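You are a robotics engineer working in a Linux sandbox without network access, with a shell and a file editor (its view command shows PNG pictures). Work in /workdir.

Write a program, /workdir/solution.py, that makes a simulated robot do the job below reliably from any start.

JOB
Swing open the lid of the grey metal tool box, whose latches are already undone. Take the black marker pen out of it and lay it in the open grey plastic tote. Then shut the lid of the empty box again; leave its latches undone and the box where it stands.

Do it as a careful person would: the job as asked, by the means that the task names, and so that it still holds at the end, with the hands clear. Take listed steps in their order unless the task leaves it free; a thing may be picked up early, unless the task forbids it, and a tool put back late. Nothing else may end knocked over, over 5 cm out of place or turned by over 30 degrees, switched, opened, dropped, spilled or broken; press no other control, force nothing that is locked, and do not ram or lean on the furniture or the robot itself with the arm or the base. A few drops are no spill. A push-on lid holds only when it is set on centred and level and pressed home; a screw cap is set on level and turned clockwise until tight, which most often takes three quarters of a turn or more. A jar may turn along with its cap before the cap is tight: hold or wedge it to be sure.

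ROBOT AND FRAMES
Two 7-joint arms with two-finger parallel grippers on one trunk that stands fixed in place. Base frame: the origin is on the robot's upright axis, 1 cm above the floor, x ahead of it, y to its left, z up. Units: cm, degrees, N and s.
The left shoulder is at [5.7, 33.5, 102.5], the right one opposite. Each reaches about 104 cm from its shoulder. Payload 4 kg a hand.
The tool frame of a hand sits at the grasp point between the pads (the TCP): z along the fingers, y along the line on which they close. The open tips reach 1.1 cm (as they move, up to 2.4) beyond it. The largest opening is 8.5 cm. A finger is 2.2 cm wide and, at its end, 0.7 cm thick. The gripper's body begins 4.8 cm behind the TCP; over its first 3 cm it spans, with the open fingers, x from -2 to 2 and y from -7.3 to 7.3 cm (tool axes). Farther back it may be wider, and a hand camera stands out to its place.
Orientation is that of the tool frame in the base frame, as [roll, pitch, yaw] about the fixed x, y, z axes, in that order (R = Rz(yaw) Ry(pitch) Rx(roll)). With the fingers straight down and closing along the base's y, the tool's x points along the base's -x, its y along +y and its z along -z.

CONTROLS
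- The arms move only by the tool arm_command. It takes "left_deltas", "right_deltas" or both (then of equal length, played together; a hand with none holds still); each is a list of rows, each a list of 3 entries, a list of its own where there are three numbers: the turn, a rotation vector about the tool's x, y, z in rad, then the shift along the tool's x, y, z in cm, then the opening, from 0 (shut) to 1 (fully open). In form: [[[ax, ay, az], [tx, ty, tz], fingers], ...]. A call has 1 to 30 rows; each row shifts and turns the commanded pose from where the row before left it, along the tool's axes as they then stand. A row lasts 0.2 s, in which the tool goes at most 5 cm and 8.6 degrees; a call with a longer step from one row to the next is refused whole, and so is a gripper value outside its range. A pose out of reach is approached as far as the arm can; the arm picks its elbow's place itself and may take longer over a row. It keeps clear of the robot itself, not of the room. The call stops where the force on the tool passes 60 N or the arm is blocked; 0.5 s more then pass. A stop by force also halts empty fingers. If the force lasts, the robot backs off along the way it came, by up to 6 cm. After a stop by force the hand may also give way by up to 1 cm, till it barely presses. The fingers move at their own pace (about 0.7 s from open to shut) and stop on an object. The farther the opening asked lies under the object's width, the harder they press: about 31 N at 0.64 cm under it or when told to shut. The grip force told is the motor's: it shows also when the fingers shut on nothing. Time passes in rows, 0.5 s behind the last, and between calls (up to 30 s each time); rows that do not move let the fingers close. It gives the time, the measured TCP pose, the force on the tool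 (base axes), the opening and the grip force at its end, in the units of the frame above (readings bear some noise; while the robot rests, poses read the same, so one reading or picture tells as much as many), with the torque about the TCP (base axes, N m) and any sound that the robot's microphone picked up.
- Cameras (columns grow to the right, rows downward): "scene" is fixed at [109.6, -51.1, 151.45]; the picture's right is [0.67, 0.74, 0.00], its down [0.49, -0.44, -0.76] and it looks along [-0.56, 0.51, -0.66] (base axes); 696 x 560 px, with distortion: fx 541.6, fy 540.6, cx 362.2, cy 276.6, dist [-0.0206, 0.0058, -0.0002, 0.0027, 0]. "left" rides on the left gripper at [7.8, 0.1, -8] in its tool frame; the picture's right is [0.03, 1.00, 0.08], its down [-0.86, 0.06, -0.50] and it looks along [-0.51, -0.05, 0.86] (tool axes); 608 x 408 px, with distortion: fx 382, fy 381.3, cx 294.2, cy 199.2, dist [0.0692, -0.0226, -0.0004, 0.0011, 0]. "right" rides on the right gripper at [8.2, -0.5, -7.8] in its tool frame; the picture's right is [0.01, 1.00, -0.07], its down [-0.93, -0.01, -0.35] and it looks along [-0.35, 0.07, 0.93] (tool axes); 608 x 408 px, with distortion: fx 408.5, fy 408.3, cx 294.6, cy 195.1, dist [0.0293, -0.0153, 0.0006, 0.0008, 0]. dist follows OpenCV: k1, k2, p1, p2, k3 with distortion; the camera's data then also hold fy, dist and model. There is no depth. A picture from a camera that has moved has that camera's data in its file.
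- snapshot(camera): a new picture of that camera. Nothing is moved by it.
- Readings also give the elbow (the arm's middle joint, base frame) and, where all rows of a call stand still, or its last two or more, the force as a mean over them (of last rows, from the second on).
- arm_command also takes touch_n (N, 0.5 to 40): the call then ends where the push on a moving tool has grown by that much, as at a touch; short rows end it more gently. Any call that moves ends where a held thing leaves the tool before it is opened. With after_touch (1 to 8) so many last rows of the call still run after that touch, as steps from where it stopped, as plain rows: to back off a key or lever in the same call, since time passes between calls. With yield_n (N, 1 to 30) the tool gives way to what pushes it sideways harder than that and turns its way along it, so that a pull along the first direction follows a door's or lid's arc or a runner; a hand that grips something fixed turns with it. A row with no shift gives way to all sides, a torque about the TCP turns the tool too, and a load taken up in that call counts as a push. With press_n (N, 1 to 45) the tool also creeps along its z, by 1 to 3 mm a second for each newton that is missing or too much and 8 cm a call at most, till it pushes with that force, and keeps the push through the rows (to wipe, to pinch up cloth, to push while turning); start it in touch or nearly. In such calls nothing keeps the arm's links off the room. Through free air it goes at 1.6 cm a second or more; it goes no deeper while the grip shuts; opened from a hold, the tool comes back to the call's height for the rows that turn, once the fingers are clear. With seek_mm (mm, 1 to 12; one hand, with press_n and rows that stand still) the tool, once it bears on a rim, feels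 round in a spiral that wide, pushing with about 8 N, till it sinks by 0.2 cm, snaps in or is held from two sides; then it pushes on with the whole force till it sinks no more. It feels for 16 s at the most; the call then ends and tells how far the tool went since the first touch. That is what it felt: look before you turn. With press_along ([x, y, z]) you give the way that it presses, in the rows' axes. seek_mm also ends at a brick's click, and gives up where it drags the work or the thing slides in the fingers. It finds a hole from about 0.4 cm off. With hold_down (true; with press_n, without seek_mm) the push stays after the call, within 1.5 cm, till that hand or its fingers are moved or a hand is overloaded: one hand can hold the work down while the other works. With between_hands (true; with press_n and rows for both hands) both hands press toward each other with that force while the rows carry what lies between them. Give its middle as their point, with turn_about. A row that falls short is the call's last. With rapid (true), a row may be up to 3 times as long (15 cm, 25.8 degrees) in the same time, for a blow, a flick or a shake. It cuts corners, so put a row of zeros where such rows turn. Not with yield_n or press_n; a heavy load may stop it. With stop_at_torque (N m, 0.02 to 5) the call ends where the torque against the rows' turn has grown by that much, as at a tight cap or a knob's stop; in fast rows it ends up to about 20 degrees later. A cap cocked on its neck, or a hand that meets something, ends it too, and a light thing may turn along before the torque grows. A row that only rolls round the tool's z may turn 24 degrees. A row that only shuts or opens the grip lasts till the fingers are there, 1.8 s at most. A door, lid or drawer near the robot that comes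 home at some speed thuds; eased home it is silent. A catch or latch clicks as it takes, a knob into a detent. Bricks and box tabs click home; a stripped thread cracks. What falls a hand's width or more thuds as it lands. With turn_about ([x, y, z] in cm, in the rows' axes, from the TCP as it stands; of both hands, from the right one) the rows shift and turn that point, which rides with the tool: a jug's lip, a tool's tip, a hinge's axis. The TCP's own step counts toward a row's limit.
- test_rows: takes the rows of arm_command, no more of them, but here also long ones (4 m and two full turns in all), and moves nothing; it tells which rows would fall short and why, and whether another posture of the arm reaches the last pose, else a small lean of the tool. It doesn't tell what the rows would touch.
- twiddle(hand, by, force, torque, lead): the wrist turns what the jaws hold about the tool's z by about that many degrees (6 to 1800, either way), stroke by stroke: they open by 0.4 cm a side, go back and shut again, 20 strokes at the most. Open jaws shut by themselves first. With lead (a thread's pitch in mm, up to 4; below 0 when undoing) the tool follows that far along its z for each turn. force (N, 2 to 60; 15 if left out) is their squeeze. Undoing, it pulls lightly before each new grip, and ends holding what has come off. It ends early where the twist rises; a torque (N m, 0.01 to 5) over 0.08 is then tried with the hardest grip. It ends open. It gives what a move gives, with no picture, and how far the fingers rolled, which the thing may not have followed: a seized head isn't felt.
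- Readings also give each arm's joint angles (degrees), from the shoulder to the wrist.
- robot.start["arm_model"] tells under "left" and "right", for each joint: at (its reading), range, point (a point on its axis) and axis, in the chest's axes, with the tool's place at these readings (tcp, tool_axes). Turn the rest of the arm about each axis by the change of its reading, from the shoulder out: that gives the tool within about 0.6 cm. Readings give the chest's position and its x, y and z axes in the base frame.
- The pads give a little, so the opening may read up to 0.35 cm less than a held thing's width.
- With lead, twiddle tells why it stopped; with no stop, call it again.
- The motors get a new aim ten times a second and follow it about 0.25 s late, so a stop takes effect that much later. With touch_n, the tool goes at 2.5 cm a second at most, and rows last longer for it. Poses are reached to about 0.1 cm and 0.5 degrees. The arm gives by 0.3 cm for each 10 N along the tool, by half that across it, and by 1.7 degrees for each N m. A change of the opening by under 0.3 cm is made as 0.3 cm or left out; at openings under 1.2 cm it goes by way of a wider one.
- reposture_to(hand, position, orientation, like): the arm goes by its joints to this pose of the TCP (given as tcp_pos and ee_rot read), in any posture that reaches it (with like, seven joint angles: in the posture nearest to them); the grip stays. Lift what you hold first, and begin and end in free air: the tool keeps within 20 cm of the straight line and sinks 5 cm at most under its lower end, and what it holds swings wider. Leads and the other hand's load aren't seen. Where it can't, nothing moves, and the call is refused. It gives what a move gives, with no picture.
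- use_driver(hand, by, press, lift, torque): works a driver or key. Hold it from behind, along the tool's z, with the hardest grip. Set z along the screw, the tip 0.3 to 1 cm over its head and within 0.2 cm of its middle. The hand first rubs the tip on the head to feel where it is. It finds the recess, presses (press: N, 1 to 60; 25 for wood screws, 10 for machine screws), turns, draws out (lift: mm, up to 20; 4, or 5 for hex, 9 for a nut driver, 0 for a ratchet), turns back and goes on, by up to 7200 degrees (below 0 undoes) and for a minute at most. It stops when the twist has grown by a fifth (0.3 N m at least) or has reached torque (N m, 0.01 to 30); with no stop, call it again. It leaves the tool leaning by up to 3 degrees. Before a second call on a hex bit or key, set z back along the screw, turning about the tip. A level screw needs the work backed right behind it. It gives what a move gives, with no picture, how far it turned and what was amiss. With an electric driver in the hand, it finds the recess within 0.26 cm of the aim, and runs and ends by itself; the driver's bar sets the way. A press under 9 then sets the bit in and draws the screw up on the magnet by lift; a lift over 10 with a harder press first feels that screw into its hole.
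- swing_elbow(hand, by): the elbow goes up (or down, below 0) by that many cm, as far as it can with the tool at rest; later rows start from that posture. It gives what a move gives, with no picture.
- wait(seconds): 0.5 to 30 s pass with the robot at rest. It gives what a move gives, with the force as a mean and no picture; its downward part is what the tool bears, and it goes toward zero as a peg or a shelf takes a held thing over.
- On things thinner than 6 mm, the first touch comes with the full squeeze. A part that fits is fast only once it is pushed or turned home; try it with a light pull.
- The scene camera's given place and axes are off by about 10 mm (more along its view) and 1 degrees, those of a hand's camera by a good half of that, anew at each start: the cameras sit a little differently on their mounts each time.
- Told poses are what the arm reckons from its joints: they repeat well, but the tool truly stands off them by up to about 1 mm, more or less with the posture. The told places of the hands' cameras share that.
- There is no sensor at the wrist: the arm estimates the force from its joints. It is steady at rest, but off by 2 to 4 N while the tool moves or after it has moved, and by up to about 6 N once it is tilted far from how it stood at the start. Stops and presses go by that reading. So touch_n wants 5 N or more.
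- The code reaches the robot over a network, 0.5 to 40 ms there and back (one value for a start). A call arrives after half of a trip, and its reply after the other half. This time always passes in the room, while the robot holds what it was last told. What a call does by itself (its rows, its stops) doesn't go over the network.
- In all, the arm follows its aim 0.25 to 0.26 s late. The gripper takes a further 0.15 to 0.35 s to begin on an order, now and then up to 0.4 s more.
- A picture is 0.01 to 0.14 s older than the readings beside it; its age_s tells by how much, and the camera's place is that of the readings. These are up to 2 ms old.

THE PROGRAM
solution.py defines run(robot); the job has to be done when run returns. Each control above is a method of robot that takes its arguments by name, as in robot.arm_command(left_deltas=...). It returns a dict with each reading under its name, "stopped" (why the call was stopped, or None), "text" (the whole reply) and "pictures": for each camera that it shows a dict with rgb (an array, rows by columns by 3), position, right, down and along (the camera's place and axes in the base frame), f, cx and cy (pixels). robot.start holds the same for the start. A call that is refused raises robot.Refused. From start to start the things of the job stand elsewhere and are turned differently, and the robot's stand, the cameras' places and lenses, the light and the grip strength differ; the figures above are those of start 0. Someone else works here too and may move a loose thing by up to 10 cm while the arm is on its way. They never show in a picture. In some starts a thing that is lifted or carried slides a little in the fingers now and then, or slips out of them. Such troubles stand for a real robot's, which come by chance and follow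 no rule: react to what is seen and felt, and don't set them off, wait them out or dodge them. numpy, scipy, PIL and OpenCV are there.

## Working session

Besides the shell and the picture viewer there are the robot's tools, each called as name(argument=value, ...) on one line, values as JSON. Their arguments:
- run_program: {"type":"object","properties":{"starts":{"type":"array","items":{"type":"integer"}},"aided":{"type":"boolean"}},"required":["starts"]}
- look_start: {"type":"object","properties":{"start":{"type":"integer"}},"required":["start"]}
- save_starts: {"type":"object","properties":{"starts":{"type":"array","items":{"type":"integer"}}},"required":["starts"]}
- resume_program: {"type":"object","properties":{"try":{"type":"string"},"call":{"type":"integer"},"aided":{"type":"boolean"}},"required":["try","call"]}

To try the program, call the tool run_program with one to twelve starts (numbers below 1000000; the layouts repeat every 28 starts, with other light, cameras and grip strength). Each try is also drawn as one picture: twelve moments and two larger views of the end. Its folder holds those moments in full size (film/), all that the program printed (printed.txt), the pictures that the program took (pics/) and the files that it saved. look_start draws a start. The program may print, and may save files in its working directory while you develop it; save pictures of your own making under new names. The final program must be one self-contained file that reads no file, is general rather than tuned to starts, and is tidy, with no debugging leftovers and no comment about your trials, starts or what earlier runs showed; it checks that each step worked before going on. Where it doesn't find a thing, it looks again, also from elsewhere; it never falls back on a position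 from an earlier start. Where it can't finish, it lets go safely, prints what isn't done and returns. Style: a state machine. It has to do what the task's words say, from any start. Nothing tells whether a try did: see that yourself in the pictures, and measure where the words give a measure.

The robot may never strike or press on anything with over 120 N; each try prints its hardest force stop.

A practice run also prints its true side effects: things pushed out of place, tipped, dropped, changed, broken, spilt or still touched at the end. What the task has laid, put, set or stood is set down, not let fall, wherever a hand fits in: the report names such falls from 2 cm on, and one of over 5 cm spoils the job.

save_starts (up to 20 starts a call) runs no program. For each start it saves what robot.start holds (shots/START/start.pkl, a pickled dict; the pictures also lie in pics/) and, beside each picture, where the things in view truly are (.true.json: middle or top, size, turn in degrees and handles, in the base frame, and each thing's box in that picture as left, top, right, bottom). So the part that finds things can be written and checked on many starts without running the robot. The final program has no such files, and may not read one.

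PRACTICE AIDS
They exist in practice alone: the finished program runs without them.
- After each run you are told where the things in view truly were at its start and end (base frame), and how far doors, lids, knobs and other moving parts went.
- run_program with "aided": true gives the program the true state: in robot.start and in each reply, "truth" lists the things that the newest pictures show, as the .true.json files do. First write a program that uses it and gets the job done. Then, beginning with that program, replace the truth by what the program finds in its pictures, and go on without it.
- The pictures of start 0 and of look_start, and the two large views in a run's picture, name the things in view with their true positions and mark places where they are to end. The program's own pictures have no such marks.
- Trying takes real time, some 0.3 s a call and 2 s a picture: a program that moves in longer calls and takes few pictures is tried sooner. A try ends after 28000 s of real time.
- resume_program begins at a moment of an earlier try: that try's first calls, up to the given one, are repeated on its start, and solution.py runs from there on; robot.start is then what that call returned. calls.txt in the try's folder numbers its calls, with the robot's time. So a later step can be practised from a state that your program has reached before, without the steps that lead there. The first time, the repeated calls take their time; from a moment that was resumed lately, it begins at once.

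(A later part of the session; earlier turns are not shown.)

run_program(starts=[13,14,15,16,17,19,20,21,22,23,25,26], aided=true)

```text
start 13: the program ran to its end; ended at 115 s after 116 calls; force stops 0; side effects: none; picture: runs/012_start13/film.png
truly, at the start (base frame, cm): tool box lid middle [59.7, 21.7, 90.4], turned to -0.0 degrees (shut 0.0, open 105.0); grey tote middle [62.6, -23.9, 81.1], turned -85.0 degrees; left tool box latch middle [49.5, 30.3, 84.5], turned to 80.0 degrees (shut 0.0, open 80.0); right tool box latch middle [49.8, 8.2, 84.5], turned to 80.0 degrees (shut 0.0, open 80.0); tool box middle [59.9, 21.7, 81.2], turned -179.0 degrees; adjustable spanner middle [72.6, -28.2, 85.2], turned -135.0 degrees
truly, at the end (base frame, cm): tool box lid middle [75.3, 21.9, 95.7], turned to 105.0 degrees (shut 0.0, open 105.0); marker pen middle [59.8, 21.7, 76.3], turned -90.0 degrees; grey tote middle [62.6, -23.9, 81.1], turned -85.0 degrees; left tool box latch middle [49.6, 30.4, 84.5], turned to 80.0 degrees (shut 0.0, open 80.0); right tool box latch middle [49.8, 8.3, 84.5], turned to 80.0 degrees (shut 0.0, open 80.0); tool box middle [60.0, 21.8, 81.2], turned -179.0 degrees
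truly, parts that move: tool box lid turns from 0 (shut) to 105 (open) degrees: -0 at the start, -0 to 105 on the way, 105 at the end; left tool box latch turns from 0 (shut) to 80 (open) degrees: 80 at the start, 80 to 80 on the way, 80 at the end; right tool box latch turns from 0 (shut) to 80 (open) degrees: 80 at the start, 80 to 80 on the way, 80 at the end; bench scale tare button slides from 0 (shut) to 2 (open) mm: -0 at the start, -0 to -0 on the way, -0 at the end
Not done: the marker pen isn't laid in the tote; the lid isn't shut

start 14: the program ran to its end; ended at 157 s after 105 calls; force stops 0; side effects: none; picture: runs/012_start14/film.png
truly, at the start (base frame, cm): tool box lid middle [58.0, 31.2, 91.7], turned to -0.0 degrees (shut 0.0, open 105.0); grey tote middle [64.7, -14.3, 81.8], turned -83.0 degrees; left tool box latch middle [47.0, 39.6, 85.5], turned to 80.0 degrees (shut 0.0, open 80.0); right tool box latch middle [48.4, 16.6, 85.5], turned to 80.0 degrees (shut 0.0, open 80.0)
truly, at the end (base frame, cm): tool box lid middle [58.2, 31.3, 91.7], turned to -0.0 degrees (shut 0.0, open 105.0); marker pen middle [63.9, -14.7, 76.9], turned -69.0 degrees; grey tote middle [64.7, -14.3, 81.8], turned -83.0 degrees; left tool box latch middle [47.2, 39.7, 85.5], turned to 80.0 degrees (shut 0.0, open 80.0); tool box middle [58.5, 31.3, 82.1], turned -177.0 degrees
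truly, parts that move: tool box lid turns from 0 (shut) to 105 (open) degrees: -0 at the start, -0 to 105 on the way, -0 at the end; left tool box latch turns from 0 (shut) to 80 (open) degrees: 80 at the start, 80 to 80 on the way, 80 at the end; right tool box latch turns from 0 (shut) to 80 (open) degrees: 80 at the start, 80 to 80 on the way, 80 at the end; bench scale tare button slides from 0 (shut) to 2 (open) mm: -0 at the start, -0 to -0 on the way, -0 at the end; motor switch turns from 8 (shut) to -8 (open) degrees: 8 at the start, 8 to 8 on the way, 8 at the end; lamp switch turns from 8 (shut) to -8 (open) degrees: -8 at the start, -8 to -8 on the way, -8 at the end; reset key slides from 0 (shut) to 3 (open) mm: -0 at the start, -0 to -0 on the way, -0 at the end
Done: the pen is in the tote, the lid is shut.

start 15: the program ran to its end; ended at 213 s after 149 calls; force stops 0; side effects: none; picture: runs/012_start15/film.png
truly, at the start (base frame, cm): tool box lid middle [58.7, 21.2, 92.2], turned to -0.0 degrees (shut 0.0, open 105.0); grey tote middle [61.9, -21.6, 82.0], turned -88.0 degrees; right tool box latch middle [49.6, 6.5, 86.1], turned to 80.0 degrees (shut 0.0, open 80.0); left tool box latch middle [47.5, 29.2, 86.1], turned to 80.0 degrees (shut 0.0, open 80.0); adjustable spanner middle [71.0, -26.4, 86.8], turned -152.0 degrees; tool box middle [58.9, 21.2, 82.7], turned -174.0 degrees
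truly, at the end (base frame, cm): tool box lid middle [59.1, 21.2, 92.2], turned to -0.0 degrees (shut 0.0, open 105.0); marker pen middle [60.1, -19.6, 77.7], turned -88.0 degrees; grey tote middle [61.9, -21.6, 82.0], turned -88.0 degrees; left tool box latch middle [47.9, 29.1, 86.1], turned to 80.0 degrees (shut 0.0, open 80.0); right tool box latch middle [50.2, 6.5, 86.1], turned to 80.0 degrees (shut 0.0, open 80.0); tool box middle [59.4, 21.2, 82.7], turned -174.0 degrees
truly, parts that move: tool box lid turns from 0 (shut) to 105 (open) degrees: -0 at the start, -0 to 105 on the way, -0 at the end; right tool box latch turns from 0 (shut) to 80 (open) degrees: 80 at the start, 80 to 80 on the way, 80 at the end; left tool box latch turns from 0 (shut) to 80 (open) degrees: 80 at the start, 80 to 80 on the way, 80 at the end; bench scale tare button slides from 0 (shut) to 2 (open) mm: -0 at the start, -0 to -0 on the way, -0 at the end; motor switch turns from 8 (shut) to -8 (open) degrees: 8 at the start, 8 to 8 on the way, 8 at the end; lamp switch turns from 8 (shut) to -8 (open) degrees: -8 at the start, -8 to -8 on the way, -8 at the end; reset key slides from 0 (shut) to 3 (open) mm: -0 at the start, -0 to -0 on the way, -0 at the end
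The pen has slipped out of the fingers.
The pen has slipped out of the fingers.
Done: the pen is in the tote, the lid is shut.

start 16: the program ran to its end; ended at 146 s after 101 calls; force stops 0; side effects: none; picture: runs/012_start16/film.png
truly, at the start (base frame, cm): tool box lid middle [58.2, 22.3, 89.6], turned to -0.0 degrees (shut 0.0, open 105.0); grey tote middle [61.5, -22.5, 81.4], turned -87.0 degrees; left tool box latch middle [48.8, 30.6, 84.0], turned to 80.0 degrees (shut 0.0, open 80.0); right tool box latch middle [48.6, 9.8, 84.0], turned to 80.0 degrees (shut 0.0, open 80.0); tool box middle [58.4, 22.3, 81.0], turned 180.0 degrees
truly, at the end (base frame, cm): tool box lid middle [58.6, 22.4, 89.6], turned to -0.0 degrees (shut 0.0, open 105.0); marker pen middle [52.6, -4.1, 76.0], turned 5.0 degrees; grey tote middle [61.5, -22.5, 81.4], turned -87.0 degrees; left tool box latch middle [49.2, 30.7, 84.0], turned to 80.0 degrees (shut 0.0, open 80.0); right tool box latch middle [49.0, 9.9, 84.0], turned to 80.0 degrees (shut 0.0, open 80.0); tool box middle [58.8, 22.4, 81.0], turned 179.0 degrees; bench scale tare button middle [76.4, 21.4, 77.0], slid to -0.0 (shut 0.0, open 0.2)
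truly, parts that move: tool box lid turns from 0 (shut) to 105 (open) degrees: -0 at the start, -0 to 105 on the way, -0 at the end; left tool box latch turns from 0 (shut) to 80 (open) degrees: 80 at the start, 80 to 80 on the way, 80 at the end; right tool box latch turns from 0 (shut) to 80 (open) degrees: 80 at the start, 80 to 80 on the way, 80 at the end; bench scale tare button slides from 0 (shut) to 2 (open) mm: -0 at the start, -0 to -0 on the way, -0 at the end
The pen has slipped out of the fingers.
There is no room for the fingers where the pen lies.
Not done: the marker pen isn't laid in the tote

start 17: the program ran to its end; ended at 171 s after 121 calls; force stops 0; side effects: marker was dropped, not set down; marker pen was let fall 14 cm into its place; picture: runs/012_start17/film.png
truly, at the start (base frame, cm): tool box lid middle [63.8, 19.4, 92.0], turned to -0.0 degrees (shut 0.0, open 105.0); grey tote middle [63.9, -23.3, 82.8], turned -91.0 degrees; right tool box latch middle [53.6, 6.7, 86.2], turned to 80.0 degrees (shut 0.0, open 80.0); left tool box latch middle [54.3, 28.3, 86.2], turned to 80.0 degrees (shut 0.0, open 80.0)
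truly, at the end (base frame, cm): tool box lid middle [63.9, 19.4, 92.0], turned to -0.0 degrees (shut 0.0, open 105.0); marker pen middle [66.5, -26.6, 78.3], turned -136.0 degrees; grey tote middle [63.9, -23.3, 82.8], turned -91.0 degrees; left tool box latch middle [54.4, 28.3, 86.2], turned to 80.0 degrees (shut 0.0, open 80.0); right tool box latch middle [53.6, 6.7, 86.2], turned to 80.0 degrees (shut 0.0, open 80.0); tool box middle [64.1, 19.4, 83.0], turned 178.0 degrees
truly, parts that move: tool box lid turns from 0 (shut) to 105 (open) degrees: -0 at the start, -0 to 105 on the way, -0 at the end; right tool box latch turns from 0 (shut) to 80 (open) degrees: 80 at the start, 80 to 80 on the way, 80 at the end; left tool box latch turns from 0 (shut) to 80 (open) degrees: 80 at the start, 80 to 80 on the way, 80 at the end; motor switch turns from 8 (shut) to -8 (open) degrees: 8 at the start, 8 to 8 on the way, 8 at the end; lamp switch turns from 8 (shut) to -8 (open) degrees: -8 at the start, -8 to -8 on the way, -8 at the end; reset key slides from 0 (shut) to 3 (open) mm: -0 at the start, -0 to -0 on the way, -0 at the end
The pen has slipped out of the fingers.
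There is no room for the fingers where the pen lies.
Not done: the marker pen isn't laid in the tote

start 19: the program ran to its end; ended at 155 s after 105 calls; force stops 0; side effects: none; picture: runs/012_start19/film.png
truly, at the start (base frame, cm): tool box lid middle [63.5, 23.3, 91.4], turned to -0.0 degrees (shut 0.0, open 105.0); grey tote middle [65.1, -18.5, 82.3], turned -89.0 degrees; left tool box latch middle [53.6, 31.8, 85.6], turned to 80.0 degrees (shut 0.0, open 80.0); right tool box latch middle [53.6, 10.2, 85.6], turned to 80.0 degrees (shut 0.0, open 80.0)
truly, at the end (base frame, cm): tool box lid middle [63.3, 23.3, 91.4], turned to -0.0 degrees (shut 0.0, open 105.0); marker pen middle [64.8, -16.6, 77.6], turned -74.0 degrees; grey tote middle [65.1, -18.5, 82.3], turned -89.0 degrees; left tool box latch middle [53.4, 31.9, 85.6], turned to 80.0 degrees (shut 0.0, open 80.0); right tool box latch middle [53.5, 10.2, 85.6], turned to 80.0 degrees (shut 0.0, open 80.0); tool box middle [63.6, 23.3, 82.4], turned -180.0 degrees; bench scale tare button middle [79.4, 28.8, 78.2], slid to -0.0 (shut 0.0, open 0.2)
truly, parts that move: tool box lid turns from 0 (shut) to 105 (open) degrees: -0 at the start, -0 to 105 on the way, -0 at the end; left tool box latch turns from 0 (shut) to 80 (open) degrees: 80 at the start, 80 to 80 on the way, 80 at the end; right tool box latch turns from 0 (shut) to 80 (open) degrees: 80 at the start, 80 to 80 on the way, 80 at the end; bench scale tare button slides from 0 (shut) to 2 (open) mm: -0 at the start, -0 to -0 on the way, -0 at the end; motor switch turns from 8 (shut) to -8 (open) degrees: 8 at the start, 8 to 8 on the way, 8 at the end; lamp switch turns from 8 (shut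) to -8 (open) degrees: -8 at the start, -8 to -8 on the way, -8 at the end; reset key slides from 0 (shut) to 3 (open) mm: -0 at the start, -0 to -0 on the way, -0 at the end
Done: the pen is in the tote, the lid is shut.

start 20: the program ran to its end; ended at 153 s after 105 calls; force stops 0; side effects: none; picture: runs/012_start20/film.png
truly, at the start (base frame, cm): tool box lid middle [60.0, 24.1, 91.3], turned to -0.0 degrees (shut 0.0, open 105.0); grey tote middle [66.3, -17.7, 81.7], turned -85.0 degrees; left tool box latch middle [49.1, 31.6, 85.4], turned to 80.0 degrees (shut 0.0, open 80.0); right tool box latch middle [51.6, 9.7, 85.4], turned to 80.0 degrees (shut 0.0, open 80.0)
truly, at the end (base frame, cm): tool box lid middle [60.3, 24.3, 91.3], turned to -0.0 degrees (shut 0.0, open 105.0); marker pen middle [67.4, -15.8, 77.2], turned -55.0 degrees; grey tote middle [66.3, -17.7, 81.7], turned -85.0 degrees; left tool box latch middle [49.3, 31.7, 85.4], turned to 80.0 degrees (shut 0.0, open 80.0); right tool box latch middle [51.9, 9.8, 85.4], turned to 80.0 degrees (shut 0.0, open 80.0); tool box middle [60.5, 24.3, 82.1], turned -173.0 degrees
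truly, parts that move: tool box lid turns from 0 (shut) to 105 (open) degrees: -0 at the start, -0 to 105 on the way, -0 at the end; left tool box latch turns from 0 (shut) to 80 (open) degrees: 80 at the start, 80 to 80 on the way, 80 at the end; right tool box latch turns from 0 (shut) to 80 (open) degrees: 80 at the start, 80 to 80 on the way, 80 at the end; bench scale tare button slides from 0 (shut) to 2 (open) mm: -0 at the start, -0 to -0 on the way, -0 at the end; motor switch turns from 8 (shut) to -8 (open) degrees: 8 at the start, 8 to 8 on the way, 8 at the end; lamp switch turns from 8 (shut) to -8 (open) degrees: -8 at the start, -8 to -8 on the way, -8 at the end; reset key slides from 0 (shut) to 3 (open) mm: -0 at the start, -0 to -0 on the way, -0 at the end
Done: the pen is in the tote, the lid is shut.

start 21: the program ran to its end; ended at 150 s after 105 calls; force stops 0; side effects: none; picture: runs/012_start21/film.png
truly, at the start (base frame, cm): tool box lid middle [58.4, 19.4, 90.5], turned to -0.0 degrees (shut 0.0, open 105.0); grey tote middle [58.1, -22.1, 81.1], turned -93.0 degrees; right tool box latch middle [48.5, 5.8, 84.5], turned to 80.0 degrees (shut 0.0, open 80.0); left tool box latch middle [48.1, 27.9, 84.5], turned to 80.0 degrees (shut 0.0, open 80.0); adjustable spanner middle [68.9, -27.6, 85.2], turned -173.0 degrees; tool box middle [58.6, 19.4, 81.3], turned -179.0 degrees
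truly, at the end (base frame, cm): tool box lid middle [58.5, 19.4, 90.5], turned to -0.0 degrees (shut 0.0, open 105.0); marker pen middle [58.0, -20.2, 76.4], turned -78.0 degrees; grey tote middle [58.1, -22.1, 81.1], turned -93.0 degrees; left tool box latch middle [48.3, 28.0, 84.5], turned to 80.0 degrees (shut 0.0, open 80.0); right tool box latch middle [48.5, 5.8, 84.5], turned to 80.0 degrees (shut 0.0, open 80.0); tool box middle [58.7, 19.4, 81.3], turned -179.0 degrees
truly, parts that move: tool box lid turns from 0 (shut) to 105 (open) degrees: -0 at the start, -0 to 105 on the way, -0 at the end; right tool box latch turns from 0 (shut) to 80 (open) degrees: 80 at the start, 80 to 80 on the way, 80 at the end; left tool box latch turns from 0 (shut) to 80 (open) degrees: 80 at the start, 80 to 80 on the way, 80 at the end; bench scale tare button slides from 0 (shut) to 2 (open) mm: -0 at the start, -0 to -0 on the way, -0 at the end; motor switch turns from 8 (shut) to -8 (open) degrees: 8 at the start, 8 to 8 on the way, 8 at the end; lamp switch turns from 8 (shut) to -8 (open) degrees: -8 at the start, -8 to -8 on the way, -8 at the end; reset key slides from 0 (shut) to 3 (open) mm: -0 at the start, -0 to -0 on the way, -0 at the end
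Done: the pen is in the tote, the lid is shut.

start 22: the program ran to its end; ended at 154 s after 105 calls; force stops 0; side effects: none; picture: runs/012_start22/film.png
truly, at the start (base frame, cm): tool box lid middle [60.4, 26.6, 90.8], turned to -0.0 degrees (shut 0.0, open 105.0); grey tote middle [64.7, -18.1, 81.6], turned -87.0 degrees; left tool box latch middle [49.4, 34.0, 84.8], turned to 80.0 degrees (shut 0.0, open 80.0); right tool box latch middle [52.0, 12.1, 84.8], turned to 80.0 degrees (shut 0.0, open 80.0); tool box middle [60.6, 26.6, 81.5], turned -173.0 degrees
truly, at the end (base frame, cm): tool box lid middle [60.7, 26.7, 90.8], turned to -0.0 degrees (shut 0.0, open 105.0); marker pen middle [64.8, -15.8, 76.8], turned -56.0 degrees; grey tote middle [64.7, -18.1, 81.6], turned -87.0 degrees; left tool box latch middle [49.7, 34.1, 84.8], turned to 80.0 degrees (shut 0.0, open 80.0); right tool box latch middle [52.3, 12.2, 84.8], turned to 80.0 degrees (shut 0.0, open 80.0); tool box middle [60.9, 26.7, 81.5], turned -173.0 degrees
truly, parts that move: tool box lid turns from 0 (shut) to 105 (open) degrees: -0 at the start, -0 to 105 on the way, -0 at the end; left tool box latch turns from 0 (shut) to 80 (open) degrees: 80 at the start, 80 to 80 on the way, 80 at the end; right tool box latch turns from 0 (shut) to 80 (open) degrees: 80 at the start, 80 to 80 on the way, 80 at the end; bench scale tare button slides from 0 (shut) to 2 (open) mm: -0 at the start, -0 to -0 on the way, -0 at the end; motor switch turns from 8 (shut) to -8 (open) degrees: 8 at the start, 8 to 8 on the way, 8 at the end; lamp switch turns from 8 (shut) to -8 (open) degrees: -8 at the start, -8 to -8 on the way, -8 at the end; reset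 key slides from 0 (shut) to 3 (open) mm: -0 at the start, -0 to -0 on the way, -0 at the end
Done: the pen is in the tote, the lid is shut.

start 23: the program ran to its end; ended at 177 s after 122 calls; force stops 0; side effects: none; picture: runs/012_start23/film.png
truly, at the start (base frame, cm): tool box lid middle [61.8, 27.3, 91.5], turned to -0.0 degrees (shut 0.0, open 105.0); grey tote middle [64.3, -17.1, 81.2], turned -89.0 degrees; right tool box latch middle [51.9, 13.1, 85.3], turned to 80.0 degrees (shut 0.0, open 80.0); left tool box latch middle [51.0, 36.0, 85.3], turned to 80.0 degrees (shut 0.0, open 80.0)
truly, at the end (base frame, cm): tool box lid middle [62.0, 27.4, 91.5], turned to -0.0 degrees (shut 0.0, open 105.0); marker pen middle [64.1, -15.3, 76.8], turned -45.0 degrees; grey tote middle [64.3, -17.1, 81.2], turned -89.0 degrees; left tool box latch middle [51.2, 36.1, 85.3], turned to 80.0 degrees (shut 0.0, open 80.0); right tool box latch middle [52.0, 13.2, 85.3], turned to 80.0 degrees (shut 0.0, open 80.0); tool box middle [62.2, 27.4, 81.9], turned -178.0 degrees
truly, parts that move: tool box lid turns from 0 (shut) to 105 (open) degrees: -0 at the start, -0 to 105 on the way, -0 at the end; right tool box latch turns from 0 (shut) to 80 (open) degrees: 80 at the start, 80 to 80 on the way, 80 at the end; left tool box latch turns from 0 (shut) to 80 (open) degrees: 80 at the start, 80 to 80 on the way, 80 at the end; bench scale tare button slides from 0 (shut) to 2 (open) mm: -0 at the start, -0 to -0 on the way, -0 at the end; motor switch turns from 8 (shut) to -8 (open) degrees: 8 at the start, 8 to 8 on the way, 8 at the end; lamp switch turns from 8 (shut) to -8 (open) degrees: -8 at the start, -8 to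 -8 on the way, -8 at the end; reset key slides from 0 (shut) to 3 (open) mm: -0 at the start, -0 to -0 on the way, -0 at the end
Done: the pen is in the tote, the lid is shut.

start 25: the program ran to its end; ended at 152 s after 105 calls; force stops 0; side effects: none; picture: runs/012_start25/film.png
truly, at the start (base frame, cm): tool box lid middle [60.9, 22.9, 91.6], turned to -0.0 degrees (shut 0.0, open 105.0); grey tote middle [59.4, -22.0, 81.8], turned -93.0 degrees; right tool box latch middle [49.9, 9.5, 85.4], turned to 80.0 degrees (shut 0.0, open 80.0); left tool box latch middle [50.8, 32.3, 85.4], turned to 80.0 degrees (shut 0.0, open 80.0)
truly, at the end (base frame, cm): tool box lid middle [61.1, 22.9, 91.6], turned to -0.0 degrees (shut 0.0, open 105.0); marker pen middle [59.8, -19.9, 77.1], turned -62.0 degrees; grey tote middle [59.4, -22.0, 81.8], turned -93.0 degrees; left tool box latch middle [51.0, 32.3, 85.4], turned to 80.0 degrees (shut 0.0, open 80.0); right tool box latch middle [50.2, 9.5, 85.4], turned to 80.0 degrees (shut 0.0, open 80.0); tool box middle [61.4, 22.9, 82.0], turned 178.0 degrees
truly, parts that move: tool box lid turns from 0 (shut) to 105 (open) degrees: -0 at the start, -0 to 105 on the way, -0 at the end; right tool box latch turns from 0 (shut) to 80 (open) degrees: 80 at the start, 80 to 80 on the way, 80 at the end; left tool box latch turns from 0 (shut) to 80 (open) degrees: 80 at the start, 80 to 80 on the way, 80 at the end; bench scale tare button slides from 0 (shut) to 2 (open) mm: -0 at the start, -0 to -0 on the way, -0 at the end; motor switch turns from 8 (shut) to -8 (open) degrees: 8 at the start, 8 to 8 on the way, 8 at the end; lamp switch turns from 8 (shut) to -8 (open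) degrees: -8 at the start, -8 to -8 on the way, -8 at the end; reset key slides from 0 (shut) to 3 (open) mm: -0 at the start, -0 to -0 on the way, -0 at the end
Done: the pen is in the tote, the lid is shut.

start 26: the program ran to its end; ended at 212 s after 149 calls; force stops 0; side effects: none; picture: runs/012_start26/film.png
truly, at the start (base frame, cm): tool box lid middle [60.3, 24.7, 89.9], turned to -0.0 degrees (shut 0.0, open 105.0); grey tote middle [66.7, -18.0, 80.9], turned -85.0 degrees; left tool box latch middle [50.0, 32.4, 84.2], turned to 80.0 degrees (shut 0.0, open 80.0); right tool box latch middle [51.6, 11.1, 84.2], turned to 80.0 degrees (shut 0.0, open 80.0); tool box middle [60.5, 24.8, 81.0], turned -175.0 degrees
truly, at the end (base frame, cm): tool box lid middle [60.9, 24.7, 89.9], turned to -0.0 degrees (shut 0.0, open 105.0); marker pen middle [68.0, -17.9, 76.2], turned -69.0 degrees; grey tote middle [66.7, -18.0, 80.9], turned -85.0 degrees; left tool box latch middle [50.6, 32.3, 84.2], turned to 80.0 degrees (shut 0.0, open 80.0); right tool box latch middle [52.3, 11.1, 84.2], turned to 80.0 degrees (shut 0.0, open 80.0); tool box middle [61.2, 24.7, 81.0], turned -175.0 degrees
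truly, parts that move: tool box lid turns from 0 (shut) to 105 (open) degrees: -0 at the start, -0 to 105 on the way, -0 at the end; left tool box latch turns from 0 (shut) to 80 (open) degrees: 80 at the start, 80 to 80 on the way, 80 at the end; right tool box latch turns from 0 (shut) to 80 (open) degrees: 80 at the start, 80 to 80 on the way, 80 at the end; bench scale tare button slides from 0 (shut) to 2 (open) mm: -0 at the start, -0 to -0 on the way, -0 at the end; motor switch turns from 8 (shut) to -8 (open) degrees: 8 at the start, 8 to 8 on the way, 8 at the end; lamp switch turns from 8 (shut) to -8 (open) degrees: -8 at the start, -8 to -8 on the way, -8 at the end; reset key slides from 0 (shut) to 3 (open) mm: -0 at the start, -0 to -0 on the way, -0 at the end
The pen has slipped out of the fingers.
The pen has slipped out of the fingers.
Done: the pen is in the tote, the lid is shut.
```

```bash
cd /workdir && for s in 15 16 17 26; do echo "=== $s"; awk '/STATE take_pen/{f=1} /STATE shut_lid/{f=0} f' runs/012_start$s/log.txt | grep -v "shot\|w 8\.[45]\|w 4\.[45]" | cut -c1-190; done
```

```text
=== 15
STATE take_pen
    arm l 99.2 [59.17, 22.13, 79.45] F [-0.5, 0.3, -0.6] w 1.68 q [19, 50, 33, 91, -58, 60, 126] 105.0 
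    arm l 100.7 [59.18, 22.17, 94.52] F [-0.7, -2.1, -1.3] w 1.68 q [22, 38, 40, 83, -47, 75, 112] 105.0 
      TRUTH marker pen [59.1, 21.3, 77.6] -85.0 -> [59.1, 21.4, 92.7] -85.0 [91.8, 93.6]
  pen (array([59.36, 21.43, 77.6 ]), -85, 0) held (array([-0.03, -0.12,  1.98]), 22) true [59.1, 21.4, 92.7] -85.0
STATE carry_pen
    arm l 102.4 [59.76, 8.76, 94.45] F [-0.9, -1.3, 0.0] w 0.0 q [34, 41, 38, 78, -48, 72, 98] 105.0 stopped in row 6 (left hand): the held thing left the tool; the commanded pose is now the
      TRUTH marker pen [59.1, 21.4, 92.7] -85.0 -> [59.5, 11.7, 77.6] -84.0 [76.7, 78.5]
  spot [-0.27  2.69 -8.37] [-0.27  2.69 -8.37] -90
STATE lost_pen
The pen has slipped out of the fingers.
    arm l 103.9 [59.79, 8.78, 94.49] F [-0.9, -0.9, 0.1] w 3.2 q [34, 41, 38, 78, -48, 72, 98] 105.0 
    arm l 104.7 [59.73, 8.77, 96.79] F [-2.1, -1.5, -0.2] w 3.2 q [34, 39, 38, 76, -47, 74, 95] 105.0 
STATE find_pen
  pen (array([59.7 , 11.77, 77.59]), -84, 0) held None true [59.5, 11.7, 77.6] -84.0
STATE take_pen
    arm l 129.8 [59.58, 12.52, 79.48] F [-2.0, 0.0, 0.3] w 1.68 q [26, 50, 29, 88, -56, 55, 115] 105.0 
    arm l 130.9 [59.55, 12.52, 87.84] F [-1.3, -0.5, -0.9] w 0.0 q [29, 43, 34, 85, -51, 64, 108] 105.0 stopped in row 4 (left hand): the held thing left the tool; the commanded pose is now 
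  pen (array([59.63, 11.83, 77.6 ]), -85, 0) held (array([-0.06,  0.01,  2.01]), 22) true [59.4, 11.6, 77.6] -85.0
STATE carry_pen
  spot [-0.27  2.69 -8.37] [-0.27  2.69 -8.37] -90
STATE lost_pen
The pen has slipped out of the fingers.
    arm l 132.5 [59.52, 12.51, 87.84] F [-1.1, -0.6, -1.1] w 3.2 q [29, 43, 34, 85, -51, 64, 107] 105.0 
    arm l 133.8 [59.52, 12.54, 96.77] F [-1.5, -0.1, 0.3] w 3.2 q [30, 38, 36, 78, -45, 74, 99] 105.0 
STATE find_pen
  pen (array([59.64, 11.72, 77.59]), -85, 0) held None true [59.4, 11.6, 77.6] -85.0
STATE take_pen
    arm l 158.9 [59.53, 12.55, 79.51] F [-0.6, -0.8, 1.2] w 1.68 q [25, 50, 27, 88, -55, 54, 114] 105.0 
    arm l 160.7 [59.46, 12.48, 94.55] F [-0.5, -0.4, -1.8] w 1.68 q [29, 38, 33, 80, -45, 70, 100] 105.0 
      TRUTH marker pen [59.5, 11.6, 77.6] -85.0 -> [59.4, 11.6, 92.7] -85.0 [91.8, 93.6]
  pen (array([59.57, 11.75, 77.59]), -85, 0) held (array([0.03, 0.04, 2.08]), 22) true [59.4, 11.6, 92.7] -85.0
STATE carry_pen
    arm l 164.0 [60.19, -18.67, 94.59] F [0.4, -0.1, -1.1] w 1.68 q [45, 59, 31, 36, -46, 78, 62] 105.0 
      TRUTH marker pen [59.4, 11.6, 92.7] -85.0 -> [60.1, -19.6, 92.7] -88.0 [91.8, 93.6]
  spot [-1.47  2.78 -8.52] [-1.47  2.78 -8.52] -90
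STATE lay_pen
    arm l 167.1 [60.17, -18.61, 80.99] F [-1.5, -0.9, -1.3] w 1.68 q [46, 65, 28, 48, -49, 63, 72] 105.0 
      TRUTH marker pen [60.1, -19.5, 92.7] -88.0 -> [60.1, -19.5, 79.1] -88.0 [78.2, 80.0]
    arm l 169.8 [60.23, -18.7, 79.57] F [-0.6, -0.4, 1.1] w 1.68 q [46, 66, 28, 48, -49, 62, 72] 105.0 
      TRUTH marker pen [60.1, -19.5, 79.1] -88.0 -> [60.1, -19.6, 77.7] -88.0 [76.8, 78.7]
      TRUTH adjustable spanner [71.0, -26.4, 86.8] -152.0 -> [71.0, -26.4, 86.8] -149.0 [76.7, 96.9]
    arm l 171.4 [60.2, -18.69, 79.48] F [-0.4, -1.0, -0.1] w 3.24 q [46, 66, 28, 48, -49, 62, 72] 105.0 
      TRUTH adjustable spanner [71.0, -26.4, 86.8] -149.0 -> [71.0, -26.5, 86.8] -152.0 [76.7, 96.9]
    arm l 173.1 [60.23, -18.67, 96.63] F [-0.4, -0.5, -1.8] w 3.24 q [44, 59, 30, 32, -44, 82, 60] 105.0 
STATE find_pen
  pen (array([ 60.36, -19.46,  77.51]), -88, 0) held None true [60.1, -19.6, 77.7] -88.0
STATE check_box
  box [69.25 22.38 88.72] 5.56 1.0092 open True true [69.2, 22.3, 88.8] mount [ 0.01 -0.11 -0.44 -0.12 -0.41 -0.8 ]
=== 16
STATE take_pen
    arm l 99.6 [58.97, 22.97, 78.22] F [-1.6, 1.4, 1.2] w 1.68 q [-27, 62, -56, 87, 41, 52, 56] 105.0 
    arm l 101.1 [58.88, 22.95, 92.77] F [-2.0, 1.2, 1.4] w 1.68 q [-29, 52, -64, 79, 32, 68, 59] 105.0 
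      TRUTH marker pen [58.8, 22.3, 76.4] -90.0 -> [58.7, 22.3, 90.9] -90.0 [89.8, 92.0]
  pen (array([58.88, 22.39, 76.32]), -90, 0) held (array([0.03, 0.09, 1.99]), 16) true [58.7, 22.3, 90.9] -90.0
STATE carry_pen
    arm l 103.3 [59.98, 1.18, 92.59] F [-2.9, 1.7, 2.0] w 0.0 q [0, 56, -57, 64, 34, 69, 43] 105.0 stopped in row 9 (left hand): the held thing left the tool; the commanded pose is now the m
      TRUTH marker pen [58.7, 22.3, 90.9] -90.0 -> [60.0, -2.2, 81.9] 84.0 [75.1, 88.8]
  spot [-0.21  4.54 -8.67] [-0.21  4.54 -8.67] -60
STATE lost_pen
The pen has slipped out of the fingers.
    arm l 104.9 [59.95, 1.16, 92.59] F [-2.7, 0.5, 0.9] w 3.2 q [0, 56, -57, 64, 34, 69, 43] 105.0 
      TRUTH marker pen [60.0, -2.2, 81.9] 84.0 -> [52.6, -4.1, 76.0] 5.0 [74.8, 77.3]
    arm l 105.6 [59.97, 1.23, 94.9] F [0.2, 0.8, 0.8] w 3.2 q [0, 54, -58, 62, 33, 72, 44] 105.0 
STATE find_pen
  pen (array([52.54, -4.24, 75.92]), 6, 0) held None true [52.6, -4.1, 76.0] 5.0
STATE take_pen
There is no room for the fingers where the pen lies.
  pen (array([52.54, -4.24, 75.92]), 6, 0) held None true [52.6, -4.1, 76.0] 5.0
STATE give_up
STATE check_box
  box [67.87 22.26 86.41] -0.51 0.9223 open True true [67.9, 22.3, 86.5] mount [-0.2  -0.14  0.27 -0.12  0.28 -0.22]
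=== 17
STATE take_pen
      TRUTH marker pen [64.0, 19.4, 78.3] -92.0 -> [63.5, 19.7, 78.3] -92.0 [77.4, 79.2]
      TRUTH marker pen [63.5, 19.7, 78.3] -92.0 -> [58.6, 22.6, 78.3] -111.0 [76.9, 79.8]
    arm l 93.3 [64.18, 20.52, 85.07] F [0.7, 1.1, 1.8] w 3.23 q [-15, 53, -27, 72, -8, 58, 95] 105.0 
    arm l 94.8 [64.12, 20.49, 96.85] F [0.5, 1.9, -0.1] w 3.23 q [-15, 46, -28, 64, -9, 72, 90] 105.0 
  pen (array([64.14, 19.45, 78.21]), -92, 0) held None true [58.6, 22.6, 78.3] -111.0
STATE find_pen
  pen (array([58.41, 22.7 , 78.22]), -111, 0) held None true [58.6, 22.6, 78.3] -111.0
STATE take_pen
    arm l 120.0 [61.08, 28.66, 80.48] F [0.9, 1.9, 0.3] w 1.67 q [-17, 61, -31, 63, 10, 74, 103] 105.0 
    arm l 121.5 [61.06, 28.66, 95.05] F [1.7, 1.9, -0.5] w 1.67 q [-16, 52, -32, 53, 7, 92, 101] 105.0 
      TRUTH marker pen [58.6, 22.6, 78.4] -111.0 -> [58.6, 22.6, 92.9] -111.0 [91.5, 94.3]
  pen (array([58.56, 22.61, 78.22]), -110, 0) held (array([ 5.39, -0.01,  4.36]), 20) true [58.6, 22.6, 92.9] -111.0
STATE carry_pen
    arm l 127.4 [63.59, -17.67, 95.08] F [1.8, 0.7, 0.2] w 1.65 q [36, 58, -8, 34, -1, 70, 22] 105.0 
      TRUTH marker pen [58.6, 22.7, 92.9] -111.0 -> [66.9, -23.3, 92.8] -61.0 [91.3, 94.3]
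  spot [-0.34  5.76 -8.53] [-0.34  5.76 -8.53] -60
STATE lay_pen
    arm l 129.6 [63.61, -17.66, 91.36] F [1.1, 1.5, 1.7] w 0.0 q [36, 58, -8, 40, -1, 63, 22] 105.0 stopped in row 2 (left hand): the held thing left the tool; the commanded pose is now the 
      TRUTH marker pen [66.9, -23.3, 92.8] -61.0 -> [66.7, -26.9, 78.3] -136.0 [76.9, 79.7]
STATE lost_pen
The pen has slipped out of the fingers.
    arm l 131.1 [63.59, -17.63, 91.36] F [1.7, 0.7, 1.4] w 3.19 q [36, 58, -8, 40, -1, 64, 22] 105.0 
      TRUTH marker pen [66.7, -26.9, 78.3] -136.0 -> [66.5, -26.6, 78.3] -136.0 [76.9, 79.8]
    arm l 132.0 [63.62, -17.66, 94.82] F [0.9, 0.8, 1.5] w 3.19 q [36, 58, -8, 35, -1, 69, 22] 105.0 
STATE find_pen
  pen (array([ 66.48, -26.61,  78.16]), -135, 0) held None true [66.5, -26.6, 78.3] -136.0
STATE take_pen
There is no room for the fingers where the pen lies.
  pen (array([ 66.48, -26.61,  78.16]), -135, 0) held None true [66.5, -26.6, 78.3] -136.0
STATE give_up
STATE check_box
  box [73.46 19.15 88.72] -2.0 0.957 open True true [73.5, 19.1, 88.8] mount [ 0.39 -0.07  1.15  0.3  -0.02  0.58]
=== 26
STATE take_pen
    arm l 98.9 [61.3, 26.0, 78.31] F [-0.3, -0.6, -0.9] w 1.68 q [-40, 76, -73, 84, 50, 57, 56] 105.0 
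      TRUTH marker pen [61.1, 24.8, 76.4] -86.0 -> [61.3, 24.8, 76.4] -86.0 [75.4, 77.3]
    arm l 100.4 [61.26, 25.95, 92.84] F [-1.3, -0.6, -2.1] w 1.68 q [-40, 65, -81, 77, 41, 71, 56] 105.0 
      TRUTH marker pen [61.3, 24.8, 76.4] -86.0 -> [61.2, 24.7, 90.9] -86.0 [90.0, 91.8]
  pen (array([61.25, 24.9 , 76.36]), -86, 0) held (array([0.05, 0.15, 2.23]), 28) true [61.2, 24.7, 90.9] -86.0
STATE carry_pen
    arm l 101.9 [62.49, 13.35, 92.83] F [0.4, 0.6, -0.8] w 0.0 q [-26, 64, -78, 74, 42, 66, 45] 105.0 stopped in row 5 (left hand): the held thing left the tool; the commanded pose is now th
      TRUTH marker pen [61.2, 24.8, 90.9] -86.0 -> [62.0, 16.3, 76.3] -83.0 [75.1, 77.5]
  spot [ 1.36  1.13 -9.  ] [ 1.36  1.13 -9.  ] -75
STATE lost_pen
The pen has slipped out of the fingers.
    arm l 103.2 [62.51, 13.33, 92.83] F [0.7, 0.6, -1.3] w 3.19 q [-26, 64, -78, 74, 42, 66, 45] 105.0 
    arm l 103.9 [62.49, 13.36, 95.0] F [-1.0, 0.3, -2.0] w 3.19 q [-25, 62, -78, 73, 41, 68, 46] 105.0 
STATE find_pen
  pen (array([62.07, 16.42, 76.37]), -83, 0) held None true [62.0, 16.3, 76.3] -83.0
STATE take_pen
    arm l 129.1 [61.95, 17.37, 78.16] F [-0.8, 0.7, 0.1] w 1.68 q [-30, 73, -68, 84, 48, 50, 48] 105.0 
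    arm l 131.0 [61.98, 17.4, 92.62] F [-0.5, 0.0, -1.8] w 0.0 q [-31, 63, -77, 77, 40, 65, 48] 105.0 stopped in row 5 (left hand): the held thing left the tool; the commanded pose is now th
      TRUTH marker pen [61.9, 16.3, 76.3] -83.0 -> [61.5, 16.5, 76.3] -86.0 [75.0, 77.6]
  pen (array([62.08, 16.41, 76.37]), -84, 0) held (array([ 0.02, -0.03,  2.04]), 28) true [61.5, 16.5, 76.3] -86.0
STATE carry_pen
  spot [ 1.36  1.13 -9.  ] [ 1.36  1.13 -9.  ] -75
STATE lost_pen
The pen has slipped out of the fingers.
    arm l 132.5 [61.97, 17.4, 92.61] F [-0.4, -0.1, -1.8] w 3.19 q [-31, 63, -77, 77, 40, 65, 48] 105.0 
      TRUTH marker pen [61.5, 16.5, 76.3] -86.0 -> [61.2, 16.5, 76.3] -86.0 [74.9, 77.6]
    arm l 133.3 [61.93, 17.46, 94.93] F [-0.3, 0.8, -1.6] w 3.19 q [-31, 61, -78, 75, 39, 68, 48] 105.0 
STATE find_pen
  pen (array([61.34, 16.61, 76.37]), -86, 0) held None true [61.2, 16.5, 76.3] -86.0
STATE take_pen
    arm l 158.8 [61.19, 17.59, 78.18] F [-1.0, 0.3, -1.4] w 1.68 q [-31, 74, -70, 84, 49, 52, 49] 105.0 
    arm l 160.3 [61.22, 17.59, 92.67] F [-1.6, 0.1, -2.7] w 1.68 q [-32, 63, -78, 78, 40, 66, 49] 105.0 
      TRUTH marker pen [61.1, 16.5, 76.3] -86.0 -> [61.2, 16.5, 90.7] -86.0 [89.3, 92.1]
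  pen (array([61.31, 16.58, 76.37]), -86, 0) held (array([ 0.04, -0.05,  2.08]), 28) true [61.2, 16.5, 90.7] -86.0
STATE carry_pen
    arm l 163.5 [67.73, -16.76, 92.5] F [-1.2, 0.8, -1.4] w 1.68 q [19, 68, -61, 38, 44, 65, 21] 105.0 
      TRUTH marker pen [61.1, 16.4, 90.7] -86.0 -> [68.0, -17.8, 90.4] -69.0 [89.0, 91.8]
  spot [ 1.18  1.   -9.05] [ 1.18  1.   -9.05] -75
STATE lay_pen
    arm l 166.4 [67.72, -16.67, 79.73] F [-1.2, -1.9, 0.7] w 1.68 q [16, 76, -59, 47, 50, 51, 18] 105.0 
      TRUTH marker pen [68.0, -17.8, 90.4] -69.0 -> [68.0, -17.8, 77.7] -69.0 [76.3, 79.0]
    arm l 169.3 [67.76, -16.79, 78.34] F [-0.3, -1.2, 1.0] w 1.68 q [16, 78, -59, 47, 50, 50, 18] 105.0 
      TRUTH marker pen [68.0, -17.8, 77.7] -69.0 -> [68.0, -17.9, 76.3] -69.0 [74.9, 77.6]
    arm l 170.6 [67.77, -16.75, 78.26] F [-0.2, -0.7, -0.8] w 3.23 q [16, 78, -59, 47, 50, 50, 18] 105.0 
    arm l 172.3 [67.76, -16.78, 93.82] F [0.0, -0.4, -1.3] w 3.23 q [19, 68, -62, 36, 46, 67, 21] 105.0 
STATE find_pen
  pen (array([ 68.19, -17.7 ,  76.31]), -70, 0) held None true [68.0, -17.9, 76.2] -69.0
STATE check_box
  box [70.47 25.72 86.77] 4.38 0.9471 open True true [70.5, 25.5, 86.7] mount [ 0.09  0.05 -0.78  0.32  0.48  0.3 ]
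```

```bash
cd /workdir && for s in 13 23; do echo "=== $s"; grep "STATE\|^  [a-z]" runs/012_start$s/log.txt | cut -c1-190; done; ls runs/012_start13
```

```text
=== 13
STATE stand_aside
STATE find_box
STATE survey_box
STATE feel_lid
  felt 91.01666795168357 true 91.118
  box [69.5  21.91 86.98] 0.94 0.9801 open False true [69.5, 21.9, 87.1] mount [ 0.16 -0.45  0.7   0.02  0.04  0.25]
STATE open_lid
  box [69.49 21.91 86.98] 0.9 0.9801 open False true [69.6, 21.9, 87.1] mount [ 0.16 -0.45  0.7   0.02  0.04  0.25]
STATE check_box
  box [69.58 21.96 86.99] 0.93 0.9802 open True true [69.6, 21.9, 87.1] mount [ 0.16 -0.45  0.7   0.02  0.04  0.25]
STATE find_tote
  tote [ 62.61 -23.8   86.78] 4.9 1.056 [(array([ 8.88, -6.27,  0.04]), array([ 3.37,  1.62, 10.5 ]))] watched [ 62.89 -24.54  86.78]
STATE find_pen
  pen (array([59.88, 21.77, 76.2 ]), -89, 0) held None true [59.8, 21.7, 76.3] -89.0
STATE take_pen
  pen (array([59.94, 21.79, 76.2 ]), -89, 0) held (array([ 0.  , -0.03,  2.16]), 22) true [59.9, 21.7, 91.2] -89.0
STATE carry_pen
  spot [-4.17  6.71 -8.14] [-4.17  6.71 -8.14] -105
STATE give_up
=== 23
STATE stand_aside
STATE find_box
STATE survey_box
STATE feel_lid
  felt 92.10666795168356 true 92.1615
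  box [71.94 27.74 87.92] 2.15 1.0181 open False true [72.0, 27.7, 88.0] mount [ 0.38 -0.05 -0.59  0.11  0.48  0.61]
STATE open_lid
  box [71.96 27.77 87.92] 2.15 1.0181 open False true [72.1, 27.7, 88.0] mount [ 0.38 -0.05 -0.59  0.11  0.48  0.61]
STATE check_box
  box [72.1  27.89 87.92] 1.99 1.0179 open True true [72.1, 27.7, 88.0] mount [ 0.38 -0.05 -0.59  0.11  0.48  0.61]
STATE find_tote
  tote [ 64.22 -16.96  87.24] 0.5 0.97 [] watched [ 63.38 -17.01  87.24]
STATE find_pen
  pen (array([62.05, 27.42, 76.66]), -88, 0) held None true [62.0, 27.4, 76.8] -88.0
STATE take_pen
  pen (array([62.09, 27.4 , 76.66]), -88, 0) held None true [61.9, 20.9, 76.8] -89.0
STATE find_pen
  pen (array([61.95, 20.94, 76.66]), -89, 0) held None true [61.9, 20.9, 76.8] -89.0
STATE take_pen
  pen (array([61.95, 20.99, 76.66]), -89, 0) held (array([-0.01, -0.02,  1.96]), 16) true [62.0, 20.9, 91.9] -89.0
STATE carry_pen
  spot [-0.4   2.37 -9.06] [-0.4   2.37 -9.06] -45
STATE lay_pen
STATE find_pen
  pen (array([ 64.2 , -15.01,  76.57]), -46, 0) held None true [64.1, -15.3, 76.8] -45.0
STATE check_box
  box [72.06 27.87 87.88] 2.03 1.0172 open True true [72.1, 27.7, 88.0] mount [ 0.38 -0.05 -0.59  0.11  0.48  0.61]
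STATE shut_lid
  box [72.02 27.77 87.88] 2.12 1.0172 open True true [72.1, 27.7, 88.0] mount [ 0.38 -0.05 -0.59  0.11  0.48  0.61]
STATE check_box
  box [72.13 27.81 87.87] 1.95 1.0168 open False true [72.1, 27.7, 88.0] mount [ 0.38 -0.05 -0.59  0.11  0.48  0.61]
calls.txt
film
film.png
log.txt
p01_find_box_l.pkl
p02_survey_box_l.pkl
p03_survey_box_l.pkl
p04_survey_box_l.pkl
p05_survey_box_l.pkl
p06_open_lid_l.pkl
p07_check_box_l.pkl
p08_find_tote_l.pkl
p09_find_tote_l.pkl
p10_find_tote_r.pkl
p11_find_pen_l.pkl
p12_find_pen_l.pkl
p13_take_pen_l.pkl
p14_take_pen_l.pkl
pics
printed.txt
solution.py
```

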